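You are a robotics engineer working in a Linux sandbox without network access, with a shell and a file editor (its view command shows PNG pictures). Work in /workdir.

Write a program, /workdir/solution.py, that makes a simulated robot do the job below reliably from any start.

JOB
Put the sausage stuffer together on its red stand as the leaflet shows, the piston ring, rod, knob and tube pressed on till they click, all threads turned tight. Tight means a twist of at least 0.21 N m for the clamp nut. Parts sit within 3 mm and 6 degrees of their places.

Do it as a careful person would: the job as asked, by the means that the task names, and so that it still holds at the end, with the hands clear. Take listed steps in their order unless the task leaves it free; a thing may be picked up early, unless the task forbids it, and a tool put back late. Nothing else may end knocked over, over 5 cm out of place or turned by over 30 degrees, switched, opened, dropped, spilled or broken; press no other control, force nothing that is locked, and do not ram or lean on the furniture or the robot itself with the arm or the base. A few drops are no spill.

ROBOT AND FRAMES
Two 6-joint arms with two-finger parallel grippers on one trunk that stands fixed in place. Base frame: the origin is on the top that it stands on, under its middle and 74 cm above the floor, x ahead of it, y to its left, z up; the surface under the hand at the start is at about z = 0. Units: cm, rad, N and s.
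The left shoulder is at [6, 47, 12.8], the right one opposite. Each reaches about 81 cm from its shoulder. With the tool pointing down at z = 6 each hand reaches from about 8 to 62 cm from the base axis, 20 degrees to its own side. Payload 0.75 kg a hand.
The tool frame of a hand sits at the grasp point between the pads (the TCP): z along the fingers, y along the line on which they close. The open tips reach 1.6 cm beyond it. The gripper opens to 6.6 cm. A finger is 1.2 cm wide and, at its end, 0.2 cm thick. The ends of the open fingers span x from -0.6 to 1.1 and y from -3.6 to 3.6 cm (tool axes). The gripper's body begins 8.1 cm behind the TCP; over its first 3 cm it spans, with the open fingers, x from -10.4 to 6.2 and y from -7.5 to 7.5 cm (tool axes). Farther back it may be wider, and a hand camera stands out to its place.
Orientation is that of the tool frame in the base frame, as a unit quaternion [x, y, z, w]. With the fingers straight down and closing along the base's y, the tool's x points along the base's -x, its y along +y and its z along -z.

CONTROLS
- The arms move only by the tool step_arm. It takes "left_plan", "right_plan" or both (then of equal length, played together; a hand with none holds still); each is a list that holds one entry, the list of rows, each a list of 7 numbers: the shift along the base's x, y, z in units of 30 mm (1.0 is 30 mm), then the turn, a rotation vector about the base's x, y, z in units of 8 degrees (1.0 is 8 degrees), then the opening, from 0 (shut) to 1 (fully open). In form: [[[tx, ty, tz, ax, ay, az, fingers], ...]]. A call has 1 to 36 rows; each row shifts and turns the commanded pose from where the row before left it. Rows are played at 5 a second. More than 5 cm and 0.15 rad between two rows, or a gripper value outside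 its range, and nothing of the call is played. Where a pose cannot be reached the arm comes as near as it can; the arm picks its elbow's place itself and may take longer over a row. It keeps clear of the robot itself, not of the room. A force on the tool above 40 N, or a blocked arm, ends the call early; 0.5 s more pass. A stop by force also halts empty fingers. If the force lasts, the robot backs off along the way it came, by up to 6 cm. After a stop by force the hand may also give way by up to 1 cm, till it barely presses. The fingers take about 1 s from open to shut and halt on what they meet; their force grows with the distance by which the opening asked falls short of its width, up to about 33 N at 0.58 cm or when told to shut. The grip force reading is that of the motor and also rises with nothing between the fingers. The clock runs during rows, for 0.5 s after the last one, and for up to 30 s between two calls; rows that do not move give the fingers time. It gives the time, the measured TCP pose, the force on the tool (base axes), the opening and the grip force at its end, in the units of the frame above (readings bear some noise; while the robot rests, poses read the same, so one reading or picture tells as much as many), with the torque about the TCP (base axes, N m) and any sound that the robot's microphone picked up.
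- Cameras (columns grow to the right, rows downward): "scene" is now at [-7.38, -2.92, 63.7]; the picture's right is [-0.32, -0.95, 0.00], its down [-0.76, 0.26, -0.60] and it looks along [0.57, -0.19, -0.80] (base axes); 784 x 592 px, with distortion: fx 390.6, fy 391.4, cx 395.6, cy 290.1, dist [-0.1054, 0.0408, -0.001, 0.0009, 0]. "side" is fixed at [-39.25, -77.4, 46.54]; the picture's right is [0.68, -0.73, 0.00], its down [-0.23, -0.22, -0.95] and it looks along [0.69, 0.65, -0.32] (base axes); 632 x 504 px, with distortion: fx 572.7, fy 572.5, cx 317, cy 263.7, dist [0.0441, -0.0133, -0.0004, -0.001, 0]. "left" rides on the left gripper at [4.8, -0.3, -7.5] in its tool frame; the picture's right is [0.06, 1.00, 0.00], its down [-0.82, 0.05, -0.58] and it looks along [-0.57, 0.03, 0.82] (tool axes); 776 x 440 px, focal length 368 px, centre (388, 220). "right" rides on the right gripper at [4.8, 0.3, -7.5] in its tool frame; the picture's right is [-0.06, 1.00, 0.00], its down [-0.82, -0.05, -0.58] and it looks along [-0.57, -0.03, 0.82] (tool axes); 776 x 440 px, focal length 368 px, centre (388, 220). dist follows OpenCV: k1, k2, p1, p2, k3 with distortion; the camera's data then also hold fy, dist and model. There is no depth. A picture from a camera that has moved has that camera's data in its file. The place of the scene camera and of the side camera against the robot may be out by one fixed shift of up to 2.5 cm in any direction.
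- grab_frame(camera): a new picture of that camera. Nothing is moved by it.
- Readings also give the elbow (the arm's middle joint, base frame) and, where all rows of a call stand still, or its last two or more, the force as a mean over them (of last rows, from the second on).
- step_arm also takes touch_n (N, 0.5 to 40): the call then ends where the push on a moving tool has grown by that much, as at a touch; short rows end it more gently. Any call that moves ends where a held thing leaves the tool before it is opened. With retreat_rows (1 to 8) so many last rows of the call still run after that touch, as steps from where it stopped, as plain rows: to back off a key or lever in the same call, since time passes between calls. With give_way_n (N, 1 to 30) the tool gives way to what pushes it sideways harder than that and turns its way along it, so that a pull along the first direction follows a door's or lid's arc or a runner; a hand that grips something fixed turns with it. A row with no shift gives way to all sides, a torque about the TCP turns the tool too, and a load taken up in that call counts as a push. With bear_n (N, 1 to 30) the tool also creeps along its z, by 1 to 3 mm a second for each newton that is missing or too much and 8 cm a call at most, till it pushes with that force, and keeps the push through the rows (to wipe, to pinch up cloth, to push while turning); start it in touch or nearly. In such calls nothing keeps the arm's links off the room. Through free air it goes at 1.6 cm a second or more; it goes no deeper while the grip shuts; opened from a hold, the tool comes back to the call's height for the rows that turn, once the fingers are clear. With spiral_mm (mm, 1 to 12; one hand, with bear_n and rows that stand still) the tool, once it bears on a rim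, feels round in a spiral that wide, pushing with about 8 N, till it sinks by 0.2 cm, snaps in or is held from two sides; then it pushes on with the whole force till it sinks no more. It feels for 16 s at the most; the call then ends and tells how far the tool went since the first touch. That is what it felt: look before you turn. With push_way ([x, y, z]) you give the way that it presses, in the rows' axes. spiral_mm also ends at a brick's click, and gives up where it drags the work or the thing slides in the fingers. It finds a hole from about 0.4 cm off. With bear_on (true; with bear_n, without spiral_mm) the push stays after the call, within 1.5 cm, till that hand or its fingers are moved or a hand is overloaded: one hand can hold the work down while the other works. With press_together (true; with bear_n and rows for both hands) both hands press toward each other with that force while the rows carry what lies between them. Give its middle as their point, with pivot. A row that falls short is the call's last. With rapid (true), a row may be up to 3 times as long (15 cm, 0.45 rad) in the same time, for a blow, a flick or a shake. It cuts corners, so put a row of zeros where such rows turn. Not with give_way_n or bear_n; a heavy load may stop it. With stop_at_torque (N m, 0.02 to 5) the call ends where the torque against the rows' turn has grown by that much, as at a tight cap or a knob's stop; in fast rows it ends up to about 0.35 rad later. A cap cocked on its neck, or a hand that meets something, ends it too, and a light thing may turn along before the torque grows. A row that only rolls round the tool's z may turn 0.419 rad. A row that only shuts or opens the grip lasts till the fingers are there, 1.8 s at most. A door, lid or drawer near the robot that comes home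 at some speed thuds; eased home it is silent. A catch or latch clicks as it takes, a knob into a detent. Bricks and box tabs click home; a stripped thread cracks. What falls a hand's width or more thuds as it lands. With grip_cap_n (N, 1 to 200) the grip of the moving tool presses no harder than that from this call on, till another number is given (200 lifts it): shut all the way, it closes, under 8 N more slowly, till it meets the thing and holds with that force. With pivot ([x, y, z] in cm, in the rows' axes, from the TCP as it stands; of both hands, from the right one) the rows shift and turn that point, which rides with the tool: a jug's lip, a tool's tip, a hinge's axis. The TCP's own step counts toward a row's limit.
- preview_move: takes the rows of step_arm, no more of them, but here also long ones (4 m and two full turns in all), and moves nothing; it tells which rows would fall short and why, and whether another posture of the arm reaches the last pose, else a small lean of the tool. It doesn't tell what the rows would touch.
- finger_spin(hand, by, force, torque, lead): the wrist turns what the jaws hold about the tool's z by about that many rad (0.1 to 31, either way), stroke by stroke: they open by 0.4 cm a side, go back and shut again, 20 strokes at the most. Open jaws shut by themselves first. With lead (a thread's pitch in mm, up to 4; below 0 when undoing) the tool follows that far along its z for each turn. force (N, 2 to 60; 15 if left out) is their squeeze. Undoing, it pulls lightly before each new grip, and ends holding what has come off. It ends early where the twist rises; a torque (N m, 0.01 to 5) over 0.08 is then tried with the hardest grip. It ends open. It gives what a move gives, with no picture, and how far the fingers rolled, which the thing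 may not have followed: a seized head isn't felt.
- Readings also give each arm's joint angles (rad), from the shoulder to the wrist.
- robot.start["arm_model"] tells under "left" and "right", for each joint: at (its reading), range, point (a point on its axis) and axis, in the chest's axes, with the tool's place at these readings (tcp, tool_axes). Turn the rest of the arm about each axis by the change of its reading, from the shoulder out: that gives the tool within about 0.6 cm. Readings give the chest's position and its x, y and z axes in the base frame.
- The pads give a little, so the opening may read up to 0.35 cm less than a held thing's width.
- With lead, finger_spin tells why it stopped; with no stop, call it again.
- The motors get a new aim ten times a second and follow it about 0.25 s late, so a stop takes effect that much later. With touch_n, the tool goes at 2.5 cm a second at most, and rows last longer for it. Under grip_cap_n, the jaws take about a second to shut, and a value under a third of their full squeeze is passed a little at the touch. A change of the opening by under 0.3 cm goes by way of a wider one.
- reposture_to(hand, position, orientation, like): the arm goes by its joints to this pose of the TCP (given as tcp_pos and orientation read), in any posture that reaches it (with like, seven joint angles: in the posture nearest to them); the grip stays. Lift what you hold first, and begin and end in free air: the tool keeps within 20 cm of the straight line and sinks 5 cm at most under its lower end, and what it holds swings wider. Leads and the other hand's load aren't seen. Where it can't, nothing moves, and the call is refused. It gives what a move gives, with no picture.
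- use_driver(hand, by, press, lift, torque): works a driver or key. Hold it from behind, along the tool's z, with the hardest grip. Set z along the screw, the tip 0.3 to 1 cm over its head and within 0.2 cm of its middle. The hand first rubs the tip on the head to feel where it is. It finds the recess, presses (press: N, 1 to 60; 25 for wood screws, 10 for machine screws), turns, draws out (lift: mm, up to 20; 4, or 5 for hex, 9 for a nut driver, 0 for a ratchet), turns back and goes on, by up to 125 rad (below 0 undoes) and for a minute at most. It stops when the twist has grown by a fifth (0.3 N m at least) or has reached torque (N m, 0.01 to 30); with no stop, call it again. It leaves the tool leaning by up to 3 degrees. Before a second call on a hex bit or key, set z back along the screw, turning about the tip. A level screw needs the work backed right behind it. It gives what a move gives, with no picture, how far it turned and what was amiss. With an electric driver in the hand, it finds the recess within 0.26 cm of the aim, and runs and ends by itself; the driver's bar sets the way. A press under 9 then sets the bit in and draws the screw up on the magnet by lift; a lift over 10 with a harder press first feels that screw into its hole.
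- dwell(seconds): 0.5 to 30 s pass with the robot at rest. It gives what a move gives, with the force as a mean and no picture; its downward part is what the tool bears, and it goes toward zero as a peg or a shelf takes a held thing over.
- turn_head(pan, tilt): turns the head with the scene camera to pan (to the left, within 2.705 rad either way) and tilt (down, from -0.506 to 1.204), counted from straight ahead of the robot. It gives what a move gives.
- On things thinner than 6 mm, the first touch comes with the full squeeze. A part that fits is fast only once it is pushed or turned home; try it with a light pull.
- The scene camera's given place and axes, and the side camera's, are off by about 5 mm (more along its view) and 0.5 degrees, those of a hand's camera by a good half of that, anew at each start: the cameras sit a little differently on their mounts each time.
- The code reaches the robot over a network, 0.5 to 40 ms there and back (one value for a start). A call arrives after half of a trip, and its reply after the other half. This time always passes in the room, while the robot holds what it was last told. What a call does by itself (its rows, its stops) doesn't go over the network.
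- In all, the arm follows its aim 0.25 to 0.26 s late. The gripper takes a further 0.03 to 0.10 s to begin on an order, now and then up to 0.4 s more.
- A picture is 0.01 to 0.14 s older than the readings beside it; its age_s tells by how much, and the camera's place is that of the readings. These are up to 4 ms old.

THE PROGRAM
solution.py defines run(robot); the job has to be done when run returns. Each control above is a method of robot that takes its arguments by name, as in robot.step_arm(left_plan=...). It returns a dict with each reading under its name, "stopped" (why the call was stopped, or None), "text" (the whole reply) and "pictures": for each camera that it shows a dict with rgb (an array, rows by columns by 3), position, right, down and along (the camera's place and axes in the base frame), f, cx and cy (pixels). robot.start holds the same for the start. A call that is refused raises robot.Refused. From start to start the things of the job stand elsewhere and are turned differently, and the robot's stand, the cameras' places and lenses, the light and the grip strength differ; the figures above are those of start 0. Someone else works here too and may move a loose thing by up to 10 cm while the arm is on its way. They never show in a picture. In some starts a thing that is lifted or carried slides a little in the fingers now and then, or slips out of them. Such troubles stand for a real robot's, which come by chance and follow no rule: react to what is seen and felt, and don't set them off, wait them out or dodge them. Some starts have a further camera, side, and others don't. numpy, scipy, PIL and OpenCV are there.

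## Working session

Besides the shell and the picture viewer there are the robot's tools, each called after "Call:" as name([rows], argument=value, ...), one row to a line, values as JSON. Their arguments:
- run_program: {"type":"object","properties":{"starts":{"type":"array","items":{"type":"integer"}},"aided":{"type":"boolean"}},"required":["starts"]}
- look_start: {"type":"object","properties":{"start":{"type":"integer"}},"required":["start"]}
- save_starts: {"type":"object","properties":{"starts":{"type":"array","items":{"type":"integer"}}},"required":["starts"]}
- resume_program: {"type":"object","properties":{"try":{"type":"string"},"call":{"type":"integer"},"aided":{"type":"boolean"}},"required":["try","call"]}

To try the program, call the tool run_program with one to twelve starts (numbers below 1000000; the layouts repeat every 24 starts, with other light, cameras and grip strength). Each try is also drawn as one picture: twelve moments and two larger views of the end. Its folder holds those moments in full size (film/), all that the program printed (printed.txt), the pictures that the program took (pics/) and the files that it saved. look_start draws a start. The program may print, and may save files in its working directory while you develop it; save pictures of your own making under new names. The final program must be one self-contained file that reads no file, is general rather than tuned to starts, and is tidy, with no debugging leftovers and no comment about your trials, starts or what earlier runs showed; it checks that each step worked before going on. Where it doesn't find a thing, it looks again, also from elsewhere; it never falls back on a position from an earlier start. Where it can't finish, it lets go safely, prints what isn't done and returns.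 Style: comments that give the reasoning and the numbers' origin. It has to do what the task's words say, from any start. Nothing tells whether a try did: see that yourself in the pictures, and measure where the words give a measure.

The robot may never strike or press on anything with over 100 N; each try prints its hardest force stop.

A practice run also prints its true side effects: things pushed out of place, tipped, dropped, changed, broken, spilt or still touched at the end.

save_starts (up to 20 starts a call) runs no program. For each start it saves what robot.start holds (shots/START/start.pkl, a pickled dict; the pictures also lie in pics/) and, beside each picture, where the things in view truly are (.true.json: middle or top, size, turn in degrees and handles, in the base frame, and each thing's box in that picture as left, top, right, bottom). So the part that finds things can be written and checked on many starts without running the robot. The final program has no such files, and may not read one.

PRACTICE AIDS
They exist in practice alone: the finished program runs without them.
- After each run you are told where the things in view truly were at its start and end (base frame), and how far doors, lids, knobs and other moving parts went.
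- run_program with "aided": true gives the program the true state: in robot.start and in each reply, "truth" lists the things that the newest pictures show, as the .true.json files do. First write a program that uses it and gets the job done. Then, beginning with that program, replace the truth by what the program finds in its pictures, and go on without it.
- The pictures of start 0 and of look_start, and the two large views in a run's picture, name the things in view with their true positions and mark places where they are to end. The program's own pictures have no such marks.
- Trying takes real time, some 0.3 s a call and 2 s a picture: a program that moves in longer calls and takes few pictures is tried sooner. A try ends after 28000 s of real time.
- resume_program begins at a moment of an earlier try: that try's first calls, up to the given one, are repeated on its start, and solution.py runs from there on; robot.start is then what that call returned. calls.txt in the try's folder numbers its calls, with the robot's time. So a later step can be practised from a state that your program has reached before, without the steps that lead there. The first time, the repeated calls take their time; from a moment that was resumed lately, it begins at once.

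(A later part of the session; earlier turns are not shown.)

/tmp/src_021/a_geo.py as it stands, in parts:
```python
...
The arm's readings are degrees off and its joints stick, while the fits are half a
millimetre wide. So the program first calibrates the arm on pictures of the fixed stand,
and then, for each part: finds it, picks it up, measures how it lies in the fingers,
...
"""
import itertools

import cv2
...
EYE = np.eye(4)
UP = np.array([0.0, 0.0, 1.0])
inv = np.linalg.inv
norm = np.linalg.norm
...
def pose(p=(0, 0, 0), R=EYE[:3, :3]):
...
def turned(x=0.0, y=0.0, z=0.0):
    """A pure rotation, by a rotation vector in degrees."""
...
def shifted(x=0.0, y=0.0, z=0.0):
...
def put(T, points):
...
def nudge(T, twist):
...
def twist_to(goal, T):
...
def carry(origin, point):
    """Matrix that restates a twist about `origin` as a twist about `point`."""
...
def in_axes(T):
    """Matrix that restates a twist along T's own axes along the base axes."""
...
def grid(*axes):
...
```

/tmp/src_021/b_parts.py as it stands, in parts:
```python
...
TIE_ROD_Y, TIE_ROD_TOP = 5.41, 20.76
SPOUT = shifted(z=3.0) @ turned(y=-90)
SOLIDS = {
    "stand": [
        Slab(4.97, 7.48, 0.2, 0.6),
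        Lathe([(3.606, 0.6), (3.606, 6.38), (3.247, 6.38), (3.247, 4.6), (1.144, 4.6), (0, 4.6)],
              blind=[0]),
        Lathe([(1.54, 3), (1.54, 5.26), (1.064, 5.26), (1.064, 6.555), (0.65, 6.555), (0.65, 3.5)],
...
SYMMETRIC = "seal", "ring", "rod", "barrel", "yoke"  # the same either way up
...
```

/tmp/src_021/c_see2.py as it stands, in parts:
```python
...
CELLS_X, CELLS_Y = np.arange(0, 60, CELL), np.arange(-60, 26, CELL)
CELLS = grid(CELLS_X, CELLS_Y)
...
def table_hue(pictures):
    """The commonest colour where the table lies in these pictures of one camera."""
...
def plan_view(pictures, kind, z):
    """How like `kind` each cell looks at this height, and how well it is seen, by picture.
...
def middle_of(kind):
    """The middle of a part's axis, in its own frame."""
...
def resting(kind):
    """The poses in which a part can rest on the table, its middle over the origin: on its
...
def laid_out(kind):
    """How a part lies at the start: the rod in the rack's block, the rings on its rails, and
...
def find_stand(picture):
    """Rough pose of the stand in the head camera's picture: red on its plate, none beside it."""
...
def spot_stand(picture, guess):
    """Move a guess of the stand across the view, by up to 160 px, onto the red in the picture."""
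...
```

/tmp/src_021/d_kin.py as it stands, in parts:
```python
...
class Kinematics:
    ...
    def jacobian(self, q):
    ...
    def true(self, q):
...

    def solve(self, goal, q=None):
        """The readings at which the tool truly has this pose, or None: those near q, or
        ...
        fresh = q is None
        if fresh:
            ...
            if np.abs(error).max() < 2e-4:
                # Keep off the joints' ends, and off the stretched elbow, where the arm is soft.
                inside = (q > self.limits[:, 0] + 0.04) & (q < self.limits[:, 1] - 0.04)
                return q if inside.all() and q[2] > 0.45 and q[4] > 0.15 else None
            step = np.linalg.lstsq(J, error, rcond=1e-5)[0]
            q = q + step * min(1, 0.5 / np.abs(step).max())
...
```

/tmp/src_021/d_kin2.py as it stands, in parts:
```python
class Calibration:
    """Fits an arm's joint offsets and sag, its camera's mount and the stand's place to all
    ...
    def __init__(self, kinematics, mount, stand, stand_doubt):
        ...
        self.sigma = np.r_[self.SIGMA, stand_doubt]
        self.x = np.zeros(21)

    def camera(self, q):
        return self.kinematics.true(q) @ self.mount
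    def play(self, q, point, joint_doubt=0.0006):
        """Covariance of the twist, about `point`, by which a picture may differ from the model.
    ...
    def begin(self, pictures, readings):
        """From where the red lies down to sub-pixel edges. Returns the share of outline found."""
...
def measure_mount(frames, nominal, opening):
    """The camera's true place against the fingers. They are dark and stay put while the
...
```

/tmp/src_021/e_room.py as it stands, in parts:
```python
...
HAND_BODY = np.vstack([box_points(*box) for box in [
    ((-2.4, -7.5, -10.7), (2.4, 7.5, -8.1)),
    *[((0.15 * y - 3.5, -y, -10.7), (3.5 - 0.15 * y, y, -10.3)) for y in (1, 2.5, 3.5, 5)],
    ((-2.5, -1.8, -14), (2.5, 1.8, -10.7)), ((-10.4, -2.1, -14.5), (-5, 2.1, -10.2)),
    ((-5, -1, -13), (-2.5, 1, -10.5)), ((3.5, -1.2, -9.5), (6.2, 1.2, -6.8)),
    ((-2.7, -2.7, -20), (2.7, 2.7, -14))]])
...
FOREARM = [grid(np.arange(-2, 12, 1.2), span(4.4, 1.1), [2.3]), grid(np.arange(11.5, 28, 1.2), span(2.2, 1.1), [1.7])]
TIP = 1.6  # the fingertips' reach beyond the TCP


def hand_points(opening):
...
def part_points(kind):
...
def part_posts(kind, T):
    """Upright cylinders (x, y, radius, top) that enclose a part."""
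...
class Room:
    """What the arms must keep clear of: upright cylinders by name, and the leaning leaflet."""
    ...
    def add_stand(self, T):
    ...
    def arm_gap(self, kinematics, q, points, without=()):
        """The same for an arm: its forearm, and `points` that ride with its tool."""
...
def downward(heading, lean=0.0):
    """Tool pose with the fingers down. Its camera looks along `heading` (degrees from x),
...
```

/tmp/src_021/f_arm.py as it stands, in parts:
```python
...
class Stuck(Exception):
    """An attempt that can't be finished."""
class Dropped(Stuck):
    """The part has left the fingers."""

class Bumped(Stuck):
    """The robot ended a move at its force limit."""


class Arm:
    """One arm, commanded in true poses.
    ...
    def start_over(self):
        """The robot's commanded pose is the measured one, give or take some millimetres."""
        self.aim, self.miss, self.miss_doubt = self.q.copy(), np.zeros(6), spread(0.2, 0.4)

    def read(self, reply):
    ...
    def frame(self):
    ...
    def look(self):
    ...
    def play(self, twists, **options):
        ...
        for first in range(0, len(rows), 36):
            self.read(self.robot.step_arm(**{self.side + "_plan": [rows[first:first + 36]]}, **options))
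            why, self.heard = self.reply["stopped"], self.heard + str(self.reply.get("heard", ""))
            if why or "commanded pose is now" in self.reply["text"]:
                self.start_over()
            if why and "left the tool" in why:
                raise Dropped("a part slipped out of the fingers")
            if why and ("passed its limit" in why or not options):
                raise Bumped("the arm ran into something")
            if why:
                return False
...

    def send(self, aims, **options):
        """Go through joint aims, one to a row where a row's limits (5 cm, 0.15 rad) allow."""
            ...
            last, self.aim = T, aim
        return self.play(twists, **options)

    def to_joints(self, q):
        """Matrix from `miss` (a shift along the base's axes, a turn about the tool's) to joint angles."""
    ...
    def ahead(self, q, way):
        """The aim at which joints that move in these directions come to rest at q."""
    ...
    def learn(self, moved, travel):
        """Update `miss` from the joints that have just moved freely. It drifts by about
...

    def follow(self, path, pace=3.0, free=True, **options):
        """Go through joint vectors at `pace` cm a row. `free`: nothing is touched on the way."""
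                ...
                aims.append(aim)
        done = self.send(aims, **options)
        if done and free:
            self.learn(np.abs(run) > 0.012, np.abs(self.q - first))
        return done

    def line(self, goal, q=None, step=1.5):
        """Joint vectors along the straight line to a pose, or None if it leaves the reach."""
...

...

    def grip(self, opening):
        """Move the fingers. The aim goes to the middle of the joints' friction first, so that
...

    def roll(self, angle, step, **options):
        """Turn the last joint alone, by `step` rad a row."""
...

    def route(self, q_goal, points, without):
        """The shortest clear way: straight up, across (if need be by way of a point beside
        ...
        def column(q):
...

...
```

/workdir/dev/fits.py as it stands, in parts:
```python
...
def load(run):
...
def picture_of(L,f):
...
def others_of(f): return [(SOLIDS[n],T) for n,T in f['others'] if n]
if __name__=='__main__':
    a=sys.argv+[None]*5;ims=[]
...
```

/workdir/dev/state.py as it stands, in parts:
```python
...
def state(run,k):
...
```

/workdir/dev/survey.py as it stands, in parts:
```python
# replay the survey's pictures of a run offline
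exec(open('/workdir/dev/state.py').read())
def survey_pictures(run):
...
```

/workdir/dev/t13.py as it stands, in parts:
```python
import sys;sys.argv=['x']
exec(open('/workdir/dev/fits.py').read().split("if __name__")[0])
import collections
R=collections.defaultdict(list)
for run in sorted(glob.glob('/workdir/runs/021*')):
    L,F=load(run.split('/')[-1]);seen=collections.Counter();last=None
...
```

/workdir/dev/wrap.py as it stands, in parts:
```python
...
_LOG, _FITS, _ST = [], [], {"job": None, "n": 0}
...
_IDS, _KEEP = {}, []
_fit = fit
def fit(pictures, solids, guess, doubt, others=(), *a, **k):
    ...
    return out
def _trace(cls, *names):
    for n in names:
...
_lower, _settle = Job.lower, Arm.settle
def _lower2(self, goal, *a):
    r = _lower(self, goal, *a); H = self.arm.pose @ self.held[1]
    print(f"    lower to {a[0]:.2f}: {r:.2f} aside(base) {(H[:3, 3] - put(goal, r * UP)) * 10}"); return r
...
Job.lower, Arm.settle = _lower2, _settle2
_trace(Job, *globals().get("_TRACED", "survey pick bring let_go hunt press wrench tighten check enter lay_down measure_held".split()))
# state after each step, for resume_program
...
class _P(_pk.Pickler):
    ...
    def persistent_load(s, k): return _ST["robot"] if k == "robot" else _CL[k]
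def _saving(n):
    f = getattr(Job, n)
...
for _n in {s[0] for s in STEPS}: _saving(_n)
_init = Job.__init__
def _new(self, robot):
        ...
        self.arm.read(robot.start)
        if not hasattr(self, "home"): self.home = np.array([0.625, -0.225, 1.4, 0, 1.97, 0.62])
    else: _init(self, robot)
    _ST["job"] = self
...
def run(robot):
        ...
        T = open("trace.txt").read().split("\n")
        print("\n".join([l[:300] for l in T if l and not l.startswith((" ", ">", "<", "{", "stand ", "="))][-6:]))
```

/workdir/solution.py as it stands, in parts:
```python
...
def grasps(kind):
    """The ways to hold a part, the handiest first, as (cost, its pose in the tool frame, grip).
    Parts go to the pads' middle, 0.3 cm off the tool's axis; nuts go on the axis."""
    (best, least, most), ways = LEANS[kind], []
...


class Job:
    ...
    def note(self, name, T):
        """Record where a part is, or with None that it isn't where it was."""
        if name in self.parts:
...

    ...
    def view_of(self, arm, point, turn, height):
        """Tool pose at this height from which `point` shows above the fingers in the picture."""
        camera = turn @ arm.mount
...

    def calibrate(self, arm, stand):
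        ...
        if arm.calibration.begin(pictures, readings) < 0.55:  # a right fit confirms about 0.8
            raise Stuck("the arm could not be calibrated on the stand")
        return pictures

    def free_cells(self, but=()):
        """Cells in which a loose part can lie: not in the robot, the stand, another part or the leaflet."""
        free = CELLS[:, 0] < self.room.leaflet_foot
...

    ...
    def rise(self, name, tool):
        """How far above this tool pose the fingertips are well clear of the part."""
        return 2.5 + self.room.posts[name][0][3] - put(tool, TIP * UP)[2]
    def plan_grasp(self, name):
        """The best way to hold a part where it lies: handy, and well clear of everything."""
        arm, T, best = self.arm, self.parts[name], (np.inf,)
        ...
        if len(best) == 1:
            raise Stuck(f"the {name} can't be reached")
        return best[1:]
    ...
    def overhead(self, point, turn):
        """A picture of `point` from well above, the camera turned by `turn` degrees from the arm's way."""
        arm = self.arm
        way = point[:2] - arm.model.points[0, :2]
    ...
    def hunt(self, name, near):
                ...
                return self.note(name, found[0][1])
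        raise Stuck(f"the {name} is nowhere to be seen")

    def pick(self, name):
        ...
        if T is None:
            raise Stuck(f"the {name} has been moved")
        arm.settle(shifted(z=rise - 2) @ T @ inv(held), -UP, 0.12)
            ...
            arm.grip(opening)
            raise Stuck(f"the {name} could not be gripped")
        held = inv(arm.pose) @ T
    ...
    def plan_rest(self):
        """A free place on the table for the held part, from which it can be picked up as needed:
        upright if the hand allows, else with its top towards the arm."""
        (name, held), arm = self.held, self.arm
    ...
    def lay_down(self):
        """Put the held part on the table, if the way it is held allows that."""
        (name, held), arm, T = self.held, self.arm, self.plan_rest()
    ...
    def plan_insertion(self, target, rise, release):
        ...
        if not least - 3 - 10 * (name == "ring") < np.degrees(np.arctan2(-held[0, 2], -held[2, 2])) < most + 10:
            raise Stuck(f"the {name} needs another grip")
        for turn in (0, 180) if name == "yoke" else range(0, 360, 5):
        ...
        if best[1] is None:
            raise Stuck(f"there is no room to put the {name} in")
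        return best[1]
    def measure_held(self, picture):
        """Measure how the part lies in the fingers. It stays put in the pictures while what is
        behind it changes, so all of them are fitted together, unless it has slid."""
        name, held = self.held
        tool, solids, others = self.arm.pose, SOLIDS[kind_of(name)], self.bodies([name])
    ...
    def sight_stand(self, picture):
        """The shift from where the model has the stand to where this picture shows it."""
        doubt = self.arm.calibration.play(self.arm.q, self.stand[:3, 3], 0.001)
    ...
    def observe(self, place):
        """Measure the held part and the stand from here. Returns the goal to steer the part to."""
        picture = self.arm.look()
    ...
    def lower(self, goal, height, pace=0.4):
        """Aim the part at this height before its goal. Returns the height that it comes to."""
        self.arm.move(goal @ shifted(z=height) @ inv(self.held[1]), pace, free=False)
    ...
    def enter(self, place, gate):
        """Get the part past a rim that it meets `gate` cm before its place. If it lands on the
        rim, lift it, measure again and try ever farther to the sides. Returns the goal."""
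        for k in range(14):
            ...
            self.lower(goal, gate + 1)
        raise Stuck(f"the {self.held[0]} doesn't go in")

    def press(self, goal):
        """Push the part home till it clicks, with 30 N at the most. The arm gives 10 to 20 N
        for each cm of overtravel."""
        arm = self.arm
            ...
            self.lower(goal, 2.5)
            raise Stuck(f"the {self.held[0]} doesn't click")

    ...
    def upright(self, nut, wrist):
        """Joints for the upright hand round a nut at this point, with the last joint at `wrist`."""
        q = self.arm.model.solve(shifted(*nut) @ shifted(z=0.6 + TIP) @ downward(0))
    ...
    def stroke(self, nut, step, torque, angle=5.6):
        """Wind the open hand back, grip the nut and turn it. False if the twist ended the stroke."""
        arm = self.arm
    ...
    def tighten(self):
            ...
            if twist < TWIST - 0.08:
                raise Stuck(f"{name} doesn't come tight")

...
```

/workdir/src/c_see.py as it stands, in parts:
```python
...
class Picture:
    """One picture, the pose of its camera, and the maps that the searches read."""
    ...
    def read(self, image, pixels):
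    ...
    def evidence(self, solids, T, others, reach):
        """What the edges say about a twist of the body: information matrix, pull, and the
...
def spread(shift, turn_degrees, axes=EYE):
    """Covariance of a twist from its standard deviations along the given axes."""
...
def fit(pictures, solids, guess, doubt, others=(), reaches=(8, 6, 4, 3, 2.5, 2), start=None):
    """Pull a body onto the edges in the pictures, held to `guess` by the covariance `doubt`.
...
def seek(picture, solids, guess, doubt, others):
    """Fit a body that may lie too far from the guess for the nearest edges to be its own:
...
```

```bash
cd /workdir; cat > dev/t14.py <<'E'
import sys;sys.argv=['x']
exec(open('/workdir/dev/fits.py').read().split("if __name__")[0])
import collections
R=collections.defaultdict(list)
for run in sorted(glob.glob('/workdir/runs/021*')):
    L,F=load(run.split('/')[-1])
    for f in F:
        if f['who']=='confirm': k=0
        if f['who']=='firm' and f['n']:
            k+=1
            if k==2:
                p=picture_of(L,f);tool=f['camera']@inv(f['mount']);G=f['guess'];S=SOLIDS[f['name']];o=others_of(f)
                A=carry(put(tool,TIP*UP),G[:3,3]);D=lambda s,t:A@spread(s,t,tool)@A.T
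                T1,s1,_=fit([p],S,G,D([.12,.05,.15],[.1,.1,1]),o,(10,6,4,3,2,2))
                T2,s2=seek(p,S,G,D([.4,.05,.4],[.5,7,1]),o)
                # recover from a wrong guess
                ok=[]
                for tw in ([.4,0,0,0,0,0],[0,0,-.6,0,0,0],[0,0,0,0,.2,0],[-.3,0,.4,0,-.15,0]):
                    G2=nudge(T2,A@in_axes(tool)@np.array(tw));T3,s3=seek(p,S,G2,D([.4,.05,.4],[.5,7,1]),o);e=twist_to(T3,T2);ok.append(norm(e[:3])<.1)
                G3=nudge(G,A@in_axes(tool)@np.array([0,0,0,0,.05,0]));s4=fit([p],S,G3,D([.12,.05,.15],[.1,.1,1]),o,(10,6,4,3,2,2))[1]
                R[f['name']].append([s1,s2-s1,np.degrees(tool[:3,1]@twist_to(T2,T1)[3:]),norm((T2-T1)[:2,3])*10,s2-s4,*ok])
for k,v in R.items():
    v=np.array(v);print(k,'tight share',v[:,0].min().round(2),'gain',v[:,1].round(2),'conv',v[:,5:].mean(0));print('    pivot',v[:,2].round(1),'mm',v[:,3].round(1),'gain at 3deg',v[:,4].mean().round(2))
E
python dev/t14.py
```

```text
seal tight share 0.71 gain [ 0.02 -0.02  0.   -0.02 -0.01  0.05 -0.02  0.02 -0.02  0.   -0.03 -0.01] conv [1. 1. 1. 1.]
    pivot [-0.5 -0.6 -0.6 -0.6 -0.5 -0.8 -0.2 -0.3 -0.4 -0.3 -0.7 -0.7] mm [0.  0.1 0.  0.  0.  0.1 0.  0.  0.  0.  0.  0.1] gain at 3deg 0.1
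piston tight share 0.66 gain [ 0.04 -0.01  0.02  0.02  0.02  0.01  0.02 -0.01  0.03 -0.02  0.01] conv [1. 1. 1. 1.]
    pivot [ 0.5 -0.2 -0.   0.3 -0.3 -0.1 -1.2  0.  -0.2 -1.4 -1.1] mm [0.1 0.1 0.  0.  0.1 0.  0.1 0.  0.1 0.1 0.1] gain at 3deg 0.24
ring tight share 0.61 gain [ 0.07  0.08  0.03  0.   -0.02 -0.03  0.01  0.07  0.02 -0.02  0.24] conv [1. 1. 1. 1.]
    pivot [ 1.2  1.2  0.2  0.2  1.  -0.2  0.3  1.4  0.2 -0.2 -1.3] mm [0.1 0.1 0.  0.  0.2 0.1 0.  0.2 0.  0.  0.2] gain at 3deg 0.15
rod tight share 0.74 gain [ 0.03  0.    0.02  0.05 -0.   -0.02  0.05  0.06] conv [0.75 0.88 0.   0.38]
    pivot [ 0.2  0.1  0.  -0.4 -0.2 -0.  -0.3 -1.7] mm [0.1 0.  0.  0.2 0.1 0.1 0.1 0.9] gain at 3deg 0.27
barrel tight share 0.54 gain [ 0.04  0.05  0.06 -0.02 -0.01  0.04  0.06 -0.01] conv [0.88 0.88 0.88 0.88]
    pivot [-0.4 -0.2 -0.4  1.3 -0.  -0.3 -0.4 -0.1] mm [0.5 0.2 0.4 1.4 0.  0.4 0.4 0.1] gain at 3deg 0.21
yoke tight share 0.61 gain [0.   0.   0.01 0.04 0.02 0.01 0.32 0.01] conv [1. 1. 1. 1.]
    pivot [-0.2 -0.3 -0.5 -0.3 -0.1 -0.4  0.2 -0.1] mm [0.  0.1 0.1 0.1 0.  0.  2.2 0. ] gain at 3deg 0.38
bush tight share 0.82 gain [ 0.01  0.12  0.04  0.    0.01 -0.03  0.01  0.03  0.01  0.03  0.   -0.01] conv [1. 1. 1. 1.]
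    pivot [ 0.3 -2.9 -2.2  0.4  0.7 -1.4 -0.2 -0.4  0.6  0.8  0.6  0.6] mm [0.1 0.9 0.7 0.2 0.4 0.6 0.1 0.1 0.2 0.3 0.3 0.3] gain at 3deg 0.06
nut tight share 0.56 gain [ 0.06  0.09  0.09  0.12  0.02  0.    0.07  0.04 -0.03  0.17  0.    0.08] conv [0.83 1.   1.   0.83]
    pivot [ 4.3  0.9 -1.5  4.  -0.2 -0.5  3.9  3.7 -0.5 -3.2  1.2  2. ] mm [1.  0.5 0.3 0.9 0.1 0.2 1.  0.7 0.  0.7 0.2 0.6] gain at 3deg 0.07
knob tight share 0.69 gain [0.01 0.19 0.04 0.07] conv [0. 1. 1. 1.]
    pivot [-0.2 -0.8 -1.1 -0.9] mm [0.2 0.6 0.5 0.4] gain at 3deg 0.26
tube tight share 0.47 gain [-0.01  0.21  0.28  0.13] conv [0.25 1.   0.25 0.5 ]
    pivot [-0.5 -2.9 -0.9  1. ] mm [0.7 0.5 2.4 0.6] gain at 3deg 0.42
```

```bash
cd /workdir; cat > dev/slides.py <<'E'
import sys,re,glob,ast,numpy as np,collections
np.set_printoptions(precision=2,suppress=True)
S=collections.defaultdict(list)
for run in sorted(sum([glob.glob('/workdir/runs/'+a+'*') for a in sys.argv[1:]],[])):
    k=9
    for l in open(run+'/trace.txt'):
        if l.startswith('> bring'): k=0
        m=re.match(r"\s+#(\d+) pic truth (.*believed.*)",l)
        if m:
            k+=1;v=ast.literal_eval(m.group(2))
            if k==2 and len(v)>1:
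                b=np.array(v[-1][1]);w=lambda d:np.r_[(d[:2]+2.5)%5-2.5,d[2]]
                t=min(v[:-1],key=lambda t:np.linalg.norm(w(np.array(t[1])-b)));d=w(np.array(t[1])-b);S[t[0]].append(d)
                if np.linalg.norm(d)>.33: print(run[-12:],m.group(1),t[0],d,t[2])
for k,v in S.items(): print(k,len(v),np.median(v,0),np.std(v,0))
E
python dev/slides.py 020 021
```

```text
021_start104 59 ring [ 0.04 -0.02 -0.44] 2
021_start110 126 yoke [-0.03  0.1  -0.53] 1
seal 19 [ 0.04 -0.03  0.06] [0.05 0.06 0.05]
piston 17 [ 0.   -0.01 -0.02] [0.04 0.03 0.05]
ring 17 [ 0.02 -0.01  0.  ] [0.05 0.05 0.11]
rod 10 [ 0.05  0.04 -0.1 ] [0.05 0.04 0.11]
barrel 10 [ 0.01  0.07 -0.06] [0.05 0.04 0.03]
yoke 10 [ 0.01  0.1  -0.04] [0.02 0.04 0.16]
bush 14 [-0.01 -0.    0.  ] [0.04 0.04 0.07]
nut 16 [-0.03 -0.03  0.06] [0.04 0.06 0.09]
knob 6 [ 0.02  0.02 -0.05] [0.04 0.03 0.03]
tube 4 [-0.09 -0.08  0.03] [0.18 0.05 0.16]
```

```bash
cd /workdir; python - <<'E'
import re
def sub(p,a,b,cnt=1):
    s=open(p).read();assert s.count(a)>=1,(p,a);open(p,'w').write(s.replace(a,b,cnt))
sub('src/a_geo.py','import itertools\n','import heapq\nimport itertools\n')
# kinematics
sub('src/d_kin.py','''                # Keep off the joints' ends, and off the stretched elbow, where the arm is soft.
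                inside = (q > self.limits[:, 0] + 0.04) & (q < self.limits[:, 1] - 0.04)
                return q if inside.all() and q[2] > 0.45 and q[4] > 0.15 else None
''','''                return q if self.allows(q) else None
''')
sub('src/d_kin.py','''    def solve(self, goal, q=None):''','''    def allows(self, q):
        """Keep off the joints' ends, and off the stretched elbow and wrist, where the arm is soft."""
        inside = (q > self.limits[:, 0] + 0.04) & (q < self.limits[:, 1] - 0.04)
        return inside.all() and q[2] > 0.4 and q[4] > 0.15

    def solve(self, goal, q=None):''')
sub('src/d_kin2.py','''        self.x = np.zeros(21)
''','''        self.x = np.zeros(21)
        kinematics.offset, kinematics.sag = np.zeros((2, 6))
''')
p='src/f_arm.py'
sub(p,'''class Bumped(Stuck):
    """The robot ended a move at its force limit."""
''','''class BadGrip(Stuck):
    """The part can't be fitted the way it is held."""
''')
sub(p,'''        """The robot's commanded pose is the measured one, give or take some millimetres."""
        self.aim, self.miss, self.miss_doubt = self.q.copy(), np.zeros(6), spread(0.2, 0.4)
''','''        """The robot has taken the measured pose as its command, with the sag made up for."""
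        sag = self.SAG_BY_LOAD * self.model.load(self.q)
        self.aim, self.miss_doubt = self.q.copy(), spread(0.2, 0.4)
        self.miss = -np.linalg.solve(self.to_joints(self.q), sag)
''')
sub(p,'''            self.read(self.robot.step_arm(**{self.side + "_plan": [rows[first:first + 36]]}, **options))
''','''            try:
                self.read(self.robot.step_arm(**{self.side + "_plan": [rows[first:first + 36]]}, **options))
            except self.robot.Refused as refusal:
                raise Stuck(f"a move was refused: {refusal}") from None
''')
sub(p,'''            if why and "left the tool" in why:
                raise Dropped("a part slipped out of the fingers")
            if why and ("passed its limit" in why or not options):
                raise Bumped("the arm ran into something")
''','''            if (why and "left the tool" in why) or (self.opening == 0 and self.width < 0.3):
                raise Dropped("there is nothing between the fingers")
            if why and ("passed its limit" in why or not options):
                raise Stuck("the arm ran into something")
''')
s=open(p).read()
a=s.index('    def line(self, goal');b=s.index('    def grip(self')
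s=s[:a]+'''    def move(self, goal, pace=1.5, free=True, partly=False):
        """Go along the straight line to a pose, or with `partly` as far as it is in reach."""
        start, path = self.pose, [self.q]
        move = twist_to(goal, start)
        n = int(max(norm(move[:3]) / pace, norm(move[3:]) / 0.1)) + 1
        while len(path) <= n and (q := self.model.solve(nudge(start, move * len(path) / n), path[-1])) is not None:
            path.append(q)
        if len(path) <= n and not partly:
            raise Stuck("a pose is out of reach")
        self.follow(path[1:], 1.01 * pace, free)

    def withdraw(self, shift):
        self.move(pose(shift) @ self.pose, 0.9, partly=True)

    def settle(self, goal, way, tolerance, point=(0, 0, 0)):
        """Come to `goal` ready to go on along `way`, with the tool's `point` within the tolerance
        of that line and 2 mm along it. Joints stick and then jump, so a correction takes a
        run-up of 12 mrad, and each move still scatters by 0.6 mm: it is repeated till one is good."""
        self.move(goal)
        q, miss = self.model.solve(goal, self.q), self.miss.copy()
        if q is None:
            raise Stuck("a pose is out of reach")
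        rate = np.linalg.solve(self.model.jacobian(q)[1], np.r_[way, 0, 0, 0])
        for _ in range(8):
            error = put(goal, point) - put(self.pose, point)
            if norm(np.cross(error, way)) < tolerance and abs(error @ way) < 0.2:
                break
            if norm((self.miss - miss)[:3]) > 0.7:  # the model is never that far out
                self.miss = miss
                raise Stuck("something is in the hand's way")
            self.way = np.where(rate > 0, 1, -1)
            back = self.ahead(q - self.way * np.maximum(0.4 * np.abs(rate), 0.012), -self.way)
            self.send([back, back, self.ahead(q, self.way), self.ahead(q, self.way)])
            self.learn(self.way != 0, np.zeros(6))

'''+s[b:]
s=s.replace('''    def follow(self, path, pace=3.0, free=True, **options):''','''    def follow(self, path, pace, free=True):''')
s=s.replace('''        done = self.send(aims, **options)
        if done and free:
            self.learn(np.abs(run) > 0.012, np.abs(self.q - first))
        return done
''','''        self.send(aims)
        if free:
            self.learn(np.abs(run) > 0.012, np.abs(self.q - first))
''')
s=s.replace('def send(self, aims, **options):','def send(self, aims):').replace('        return self.play(twists, **options)\n\n    def to_joints','        self.play(twists)\n\n    def to_joints')
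a=s.index('    def route(self')
s=s[:a]+'''    def column(self, q):
        """Postures straight above this one, every 3 cm, as far as the arm reaches."""
        nodes, T = [q], self.model.true(q)
        while len(nodes) < 10 and (q := self.model.solve(shifted(z=3 * len(nodes)) @ T, q)) is not None:
            nodes.append(q)
        return nodes

    def route(self, ups, downs, free):
        """The shortest way up one column, across by free postures and down the other (A*).
        Across, the joints move evenly, if need be by way of postures scattered round the columns."""
        def length(a, b):
            return norm((b - a) * [40, 40, 30, 10, 15, 5], axis=-1)  # cm that a radian moves the hand

        dice = np.random.default_rng(0)
        vias = [q for q in dice.choice(ups + downs, 400) + dice.normal(0, 0.3, (400, 6)) if self.model.allows(q)]
        nodes = np.array(downs + ups + vias)
        toll = np.r_[3 * np.arange(len(downs)), 3 * np.arange(len(ups)), [12] * len(vias)]
        todo, rest = {k for k, q in enumerate(nodes) if free(q)}, length(nodes, downs[0])
        queue = [(toll[k] + rest[k], toll[k], [k]) for k in sorted(todo) if 0 <= k - len(downs) < len(ups)]
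        heapq.heapify(queue)
        rest[:len(downs)] = 0
        for _ in range(4000 if min(todo, default=np.inf) < len(downs) else 0):
            if not queue:
                break
            _, cost, way = heapq.heappop(queue)
            a, b = nodes[way[-2:][0]], nodes[way[-1]]
            if way[-1] not in todo or not all(map(free, np.linspace(a, b, int(length(a, b) / 1.5) + 2))):
                continue
            if way[-1] < len(downs):
                # Doubled corners give the lagging arm time to reach them.
                return ups[1:way[0] - len(downs)] + list(np.repeat(nodes[way], 2, axis=0)) + downs[:way[-1]][::-1]
            todo.remove(way[-1])
            costs = cost + length(b, nodes) + toll
            for k in todo:
                heapq.heappush(queue, (costs[k] + rest[k], costs[k], way + [k]))
        return None

    def travel(self, q_goal, load=(), opening=None):
        """Go by a clear way, with `load` (points in the tool frame) in the hand. On the move the
        arm strays by up to 1 cm, so narrow ways are taken slowly, and a narrow end from rest."""
        points = np.vstack([hand_points(max(self.width, opening or 0)), *load])

        def gap(q):
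            return self.room.arm_gap(self.model, q, points, ["clutter"])

        def free(q):
            return gap(q) > margin and put(self.model.true(q), points)[:, 2].min() > CLUTTER_TOP + margin

        for margin in 1.5, 1.0, 0.5:
            if path := self.route(self.column(self.q), self.column(q_goal), free):
                break
        else:
            raise Stuck("there is no clear way for the arm")
        end = []
        while gap(path[-1]) <= margin:
            end.insert(0, path.pop())
        self.opening = opening or self.opening
        self.follow(path, margin * (1.7 if len(load) else 2.3))
        if end:
            self.settle(self.model.true(path[-1]), -UP, 0.15)
            self.follow(end, 1.0)


'''
open(p,'w').write(s)
sub('src/e_room.py','''TIP = 1.6  # the fingertips' reach beyond the TCP
''','''TIP = 1.6  # the fingertips' reach beyond the TCP
CLUTTER_TOP = 4  # the height of the rack and of the other kit's parts
''')
E
cat > src/g_job.py <<'E'
# ---------------------------------------------------------------- the job

# Where a part can be held: the height on its axis that goes between the pads (0.5 cm from
# the fingertips), its width there, and the opening on the way down.
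GRIPS = {
    "seal": [(0.65, 5.98, 6.6)],
    "piston": [(2.6, 2.22, 4.2)],
    "ring": [(0.8, 5.17, 6.6)],
    "rod": [(9.5, 1.2, 3.6)],
    "barrel": [(9.5, 6.0, 6.6)],
    "yoke": [(0.85, 3.9, 5.6)],
    "bush": [(1.8, 3.0, 4.6)],
    "nut": [(1.15, 2.88, 4.4)],
    "knob": [(2.15, 4.35, 6.0)],
    "tube": [(1.0, 3.05, 4.8), (5, 1.7, 3.2), (8, 1.6, 3.2)],
}
# The leans of the fingers against a part's axis (degrees) at which it can be put in: best,
# least and most. The rings go in with the hand upright between the tie rods; the barrel
# must leave its lower end in view; the tube goes on from the side, below the yoke.
LEANS = dict.fromkeys(GRIPS, (0, -50, 50)) | {
    "seal": (0, -5, 5), "ring": (0, -5, 5), "barrel": (20, 15, 60), "tube": (-55, -70, -50)}

# Views of the stand for calibration, chosen so that every joint takes several angles:
# heading (from the direction in which the arm reaches), lean, sideways lean, TCP height.
STAND_VIEWS = [(0, 0, 0, 28), (0, 15, 0, 36), (0, 25, 0, 27), (0, 10, -25, 27), (-60, 10, 0, 27),
               (-100, -10, 0, 27), (-50, 0, 25, 27), (50, 15, 0, 27), (100, -10, 0, 27), (60, 0, -25, 27)]
# One picture shows some 25 cm of the table, so these cover what the arm reaches: the middle
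# first, then the fringe, where a dropped part may roll.
TABLE_SPOTS = [(22, -40), (42, -42), (44, -4), (20, -4), (8, -24), (52, -24), (34, -56), (28, 16)]

# The least share of a part's outline that has to lie on edges for it to count as seen.
# The clear barrel gives 0.55, the others 0.6 to 1, and an empty place up to 0.4.
SEEN = 0.47
# The twist to read at a tight nut: the 0.21 N m asked for, up to 0.1 of friction in the wrist,
# and a margin. The fingers slip at about 0.5.
TWIST = 0.4
NUT_SEAT, NUT_PITCH = 18.8, 0.125


def bearing(way):
    return np.degrees(np.arctan2(way[1], way[0]))


def kind_of(name):
    return name.split()[0]


def lean_of(held):
    return np.degrees(np.arctan2(-held[0, 2], -held[2, 2]))


def grasps(kind):
    """The ways to hold a part, the handiest first, as (cost, its pose in the tool frame, grip).
    Parts go to the pads' middle, 0.3 cm off the tool's axis; nuts go on the axis."""
    (best, least, most), ways = LEANS[kind], []
    pad, body = shifted(0 if kind == "nut" else 0.3, 0, TIP - 0.5), part_points(kind)
    for (k, grip), lean in itertools.product(enumerate(GRIPS[kind]), range(-135, 136, 5)):
        x, y, z = put(pad @ inv(shifted(z=grip[0]) @ downward(90, lean)), body).T
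        if z.min() < -7 or (kind != "yoke" and (np.abs(y) > grip[2] / 2)[(z < TIP) & (np.abs(x) < 1.5)].any()):
            continue  # the part would meet the palm, or a wider stretch of it the fingers
        beyond = max(least - lean, lean - most, 0)
        cost = 0.2 * k + (2.5 + 0.01 * beyond if beyond else 0.04 * abs(lean - best))
        ways += [(cost, pad @ inv(shifted(z=grip[0]) @ downward(heading, lean)), grip)
                 for heading in range(0, 360, 180 if kind == "yoke" else 15)]
    return sorted(ways, key=lambda way: way[0])


class Job:
    def __init__(self, robot):
        self.robot, self.room = robot, Room()
        self.arm = Arm(robot, "right", self.room)
        self.home = self.arm.q
        self.parts = {}  # name -> pose, loose or fitted, but not while held
        self.last_seen = {}  # name -> place, of parts that have gone from there
        self.pictures = []  # of the table, before anything is moved
        # The part in the hand: (name, pose in the tool frame), that pose as it was gripped,
        # the pictures of it since, and the opening that frees it.
        self.held, self.gripped, self.views, self.opening = None, None, [], None
        self.wants_regrip = False

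    @property
    def stand(self):
        return self.arm.calibration.stand

    def note(self, name, T):
        """Record where a part is, or with None that it isn't where it was."""
        if name in self.parts:
            self.last_seen[name] = self.parts.pop(name)[:2, 3]
        self.room.posts.pop(name, None)
        if T is not None:
            self.parts[name], self.room.posts[name] = T, part_posts(kind_of(name), T)

    def bodies(self, but=()):
        bodies = {name: (SOLIDS[kind_of(name)], T) for name, T in self.parts.items()}
        bodies["stand"] = SOLIDS["stand"], self.stand
        if self.held:
            bodies[self.held[0]] = SOLIDS[kind_of(self.held[0])], self.arm.pose @ self.held[1]
        return [body for name, body in bodies.items() if name not in but]

    # ------------------------------------------------------------ looking round

    def view_of(self, point, turn, height):
        """Tool pose at this height from which `point` shows above the fingers in the picture."""
        camera = turn @ self.arm.mount
        ray = camera[:3, :3] @ [0, -0.2, 1]
        return shifted(*(point - ray * (point[2] - height - camera[2, 3]) / ray[2] - camera[:3, 3])) @ turn

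    def overhead(self, point, turn):
        """A picture of `point` from well above, the camera turned by `turn` degrees from the
        arm's way. It comes in a list, which is empty if the arm can't get there."""
        arm = self.arm
        heading = bearing(point - arm.model.points[0]) + turn
        for lean, height in itertools.product((0, 15, 30, 45), (20, 26, 32)):
            q = arm.model.solve(self.view_of(point, downward(heading, lean), height))
            if q is not None and self.room.arm_gap(arm.model, q, hand_points(arm.OPEN)) > 2:
                arm.travel(q, opening=arm.OPEN)
                return [arm.look()]
        return []

    def spot_from_head(self):
        """The head camera's picture and the stand's rough pose in it; the head turns if need be."""
        for pan in None, -0.6, 0, -0.3:
            if pan is not None:
                self.robot.turn_head(pan=pan, tilt=0.85)
            scene = Picture(self.robot.grab_frame(camera="scene")["pictures"]["scene"])
            scene.table = table_hue([scene])
            if (stand := find_stand(scene)) is not None:
                return scene, stand
        raise Stuck("the stand is nowhere to be seen")

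    def calibrate(self):
        arm, frames, readings = self.arm, [], []
        scene, stand = self.spot_from_head()
        # The stand is known to 3 cm so far and the tall loose parts not at all: stay above them.
        self.room.posts["unknown"] = [(*stand[:2, 3], 40, TIE_ROD_TOP)]
        for heading, lean, sideways, height in STAND_VIEWS:
            turn = downward(bearing(stand[:3, 3] - arm.model.points[0]) + heading, lean) @ turned(x=-sideways)
            q = arm.model.solve(self.view_of(put(stand, 6 * UP), turn, height))
            if q is not None:
                arm.travel(q, opening=arm.OPEN)
                frames.append(arm.frame())
                readings.append(arm.q)
        arm.calibration = Calibration(arm.model, measure_mount(frames, arm.mount, arm.width), stand, [3, 3, 0.2])
        mount = arm.calibration.mount
        pictures = [Picture(f, arm.calibration.camera(q), mount, arm.width) for f, q in zip(frames, readings)]
        arm.table = table_hue(pictures)
        for picture in pictures:
            picture.table = arm.table
        if arm.calibration.begin(pictures, readings) < 0.55:  # a right fit confirms about 0.8
            raise Stuck("the arm could not be calibrated on the stand")
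        self.room.add_stand(self.stand)
        T = fit([scene], SOLIDS["stand"], spot_stand(scene, self.stand), spread(1.5, 0.5), (), (6, 4, 3, 2, 2))[0]
        scene.camera = self.stand @ inv(T) @ scene.camera
        self.pictures = [*pictures, scene]

    def free_cells(self):
        """Cells in which a loose part can lie: not in the robot, the stand, another part or the leaflet."""
        free = CELLS[:, 0] < self.room.leaflet_foot
        for name, posts in self.room.posts.items():
            if name not in ("clutter", "unknown"):
                for x, y, radius, _ in posts:
                    free &= np.hypot(CELLS[:, 0] - x, CELLS[:, 1] - y) > radius - 0.5
        return free

    def find(self, name, pictures, rests, merit):
        found = search(pictures, kind_of(name), rests, self.free_cells(), self.bodies())
        if found and found[0][0] > merit:
            self.note(name, found[0][1])
        return name in self.parts

    def hunt(self, name):
        """Find a part that isn't where it was: first round there, then all over the table.
        The more pictures show nothing better, the fainter a likeness is followed up."""
        kind, pictures = kind_of(name), []
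        near = [self.last_seen[name]] if name in self.last_seen else []
        spots = [*itertools.product((0, 70, -70), near), *itertools.product((0, 70), TABLE_SPOTS)]
        rests = resting(kind) + laid_out(kind) * (kind in ("seal", "ring", "rod"))
        for turn, spot in spots:
            new = self.overhead(np.r_[spot, 0], turn)
            pictures += new
            if new and len(pictures) > 1 and self.find(name, pictures, rests, max(0.5 - 0.025 * len(pictures), 0.25)):
                return
        raise Stuck(f"the {name} is nowhere to be seen")

    def survey(self):
        """Find the leaflet's foot, the parts (the plainest first), and what else covers the table."""
        def bare_table():
            like, weight = plan_view(self.pictures, "table", 0)
            return (like * (weight > 0)).max(0) > 0.3, weight.sum(0) > 0.2

        behind = bare_table()[0][:, np.abs(CELLS_Y - self.stand[1, 3]) < 14].mean(1) < 0.3
        self.room.leaflet_foot = min(CELLS_X[behind & (CELLS_X > self.stand[0, 3] + 7)], default=np.inf) - 0.6
        for spot in TABLE_SPOTS[:4]:
            self.pictures += self.overhead(np.r_[spot, 0], 0)
        names = "barrel", "yoke", "tube", "seal", "ring", "rod", "piston", "knob", "bush", "nut 1", "nut 2"
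        missing = [name for name in names if name not in self.parts
                   and not self.find(name, self.pictures, laid_out(kind_of(name)), 0.33)]
        for name in missing:
            self.hunt(name)
        bare, seen = bare_table()
        free = cv2.erode(self.free_cells().reshape(bare.shape).astype(np.uint8), np.ones((7, 7), np.uint8))
        self.room.posts["clutter"] = [(CELLS_X[2 * i], CELLS_Y[2 * j], 0.3, CLUTTER_TOP)
                                      for i, j in np.argwhere(((free > 0) & ~bare & seen)[::2, ::2])]
        self.pictures = []
        del self.room.posts["unknown"]

    # ------------------------------------------------------------ picking

    def rise(self, name, tool):
        """How far above this tool pose the fingertips are well clear of the part."""
        return 2.5 + self.room.posts[name][0][3] - put(tool, TIP * UP)[2]

    def plan_grasp(self, name):
        """The best way to hold a part where it lies: handy, and well clear of everything."""
        arm, kind, best = self.arm, kind_of(name), (np.inf,)
        poses = [self.parts[name]]
        if kind in SYMMETRIC and abs(poses[0][2, 2]) < 0.5:  # lying, so either end can be its top
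            poses.append(poses[0] @ middle_of(kind) @ turned(y=180) @ inv(middle_of(kind)))
        on_rack = put(poses[0], part_points(kind))[:, 2].min() > 0.5
        for (cost, held, grip), T in itertools.product(grasps(kind), poses):
            tool, points = T @ inv(held), hand_points(grip[2])
            cost += 2 * abs(tool[2, 1])
            if cost >= best[0] or abs(tool[2, 1]) > 0.3 or put(tool, points)[:, 2].min() < 0:
                continue
            q = arm.model.solve(tool)
            if q is None or arm.model.solve(shifted(z=self.rise(name, tool) + 1) @ tool, q) is None:
                continue
            gap = self.room.arm_gap(arm.model, q, points, (name, "clutter"))
            soft = gap if on_rack else self.room.arm_gap(arm.model, q, points, (name,))
            cost += 3 * max(0, 1.5 - gap) ** 2 + 0.7 * np.clip(0.8 - soft, 0, 1.5) + 0.1 * abs(q[5])
            if gap > 0.3 and cost < best[0]:
                best = cost, T, held, grip
        if len(best) == 1:
            raise Stuck(f"the {name} can't be reached")
        return best[1:]

    def pick(self, name):
        arm = self.arm
        if name not in self.parts:
            self.hunt(name)
        T, held, (z, width, opening) = self.plan_grasp(name)
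        rise = self.rise(name, T @ inv(held))
        arm.travel(arm.model.solve(shifted(z=rise) @ T @ inv(held)), opening=opening)
        # Till it is in the hand, any mishap means that the part has to be looked for again.
        self.note(name, None)
        T, share = seek(arm.look(), SOLIDS[kind_of(name)], T, spread([0.45, 0.45, 0.1], [0.3, 0.3, 3]), self.bodies())
        if share < SEEN:
            raise Stuck(f"the {name} has been moved")
        arm.settle(shifted(z=rise - 2) @ T @ inv(held), -UP, 0.12)
        arm.move(T @ inv(held), 0.6)
        arm.grip(0)
        if abs(arm.width - width + 0.15) > 0.45:  # the pads give by about 0.15 cm
            arm.grip(opening)
            raise Stuck(f"the {name} could not be gripped")
        held = inv(arm.pose) @ T
        held[1, 3] -= put(held, z * UP)[1]  # the jaws centre it
        self.held, self.gripped, self.views, self.opening = (name, held), held, [], opening
        arm.withdraw((5 if name == "rod" else 2.5) * UP)

    def plan_rest(self):
        """A free place on the table for the held part, from which it can be picked up as needed:
        upright if the hand allows, else with its top towards the arm."""
        arm, held, kind = self.arm, self.steered, kind_of(self.held[0])
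        points, shoulder = hand_points(self.opening), arm.model.points[0]
        spots = grid(np.arange(14, 46, 3), np.arange(-36, 4, 3), [0])
        spots = spots[np.argsort(np.abs(norm(spots - shoulder, axis=1) - 42))]  # the handiest reach
        for rest in resting(kind)[kind == "tube":] + [EYE]:
            rest = min((rest @ turned(z=spin) for spin in range(0, 360, 3)), key=lambda R: (R @ inv(held))[2, 2])
            if put(rest @ inv(held), points)[:, 2].min() < -0.1:
                continue
            room = min(4, put(rest @ inv(held), HAND_BODY)[:, 2].min() - 0.2)
            for spot, turn in itertools.product(spots, (180, 135, 225, 90, 270, 0)):
                T = shifted(*spot) @ turned(z=bearing(spot - shoulder) + turn) @ rest
                if self.room.gap(put(T, part_points(kind))) < 3:
                    continue
                low, high = (arm.model.solve(shifted(z=z) @ T @ inv(held)) for z in (0, 4))
                if low is not None and high is not None and self.room.arm_gap(arm.model, low, points, ["clutter"]) > room:
                    return T
        return None

    def lay_down(self):
        """Put the held part on the table, if the way it is held allows that."""
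        name, arm, T = self.held[0], self.arm, self.plan_rest()
        if T is not None:
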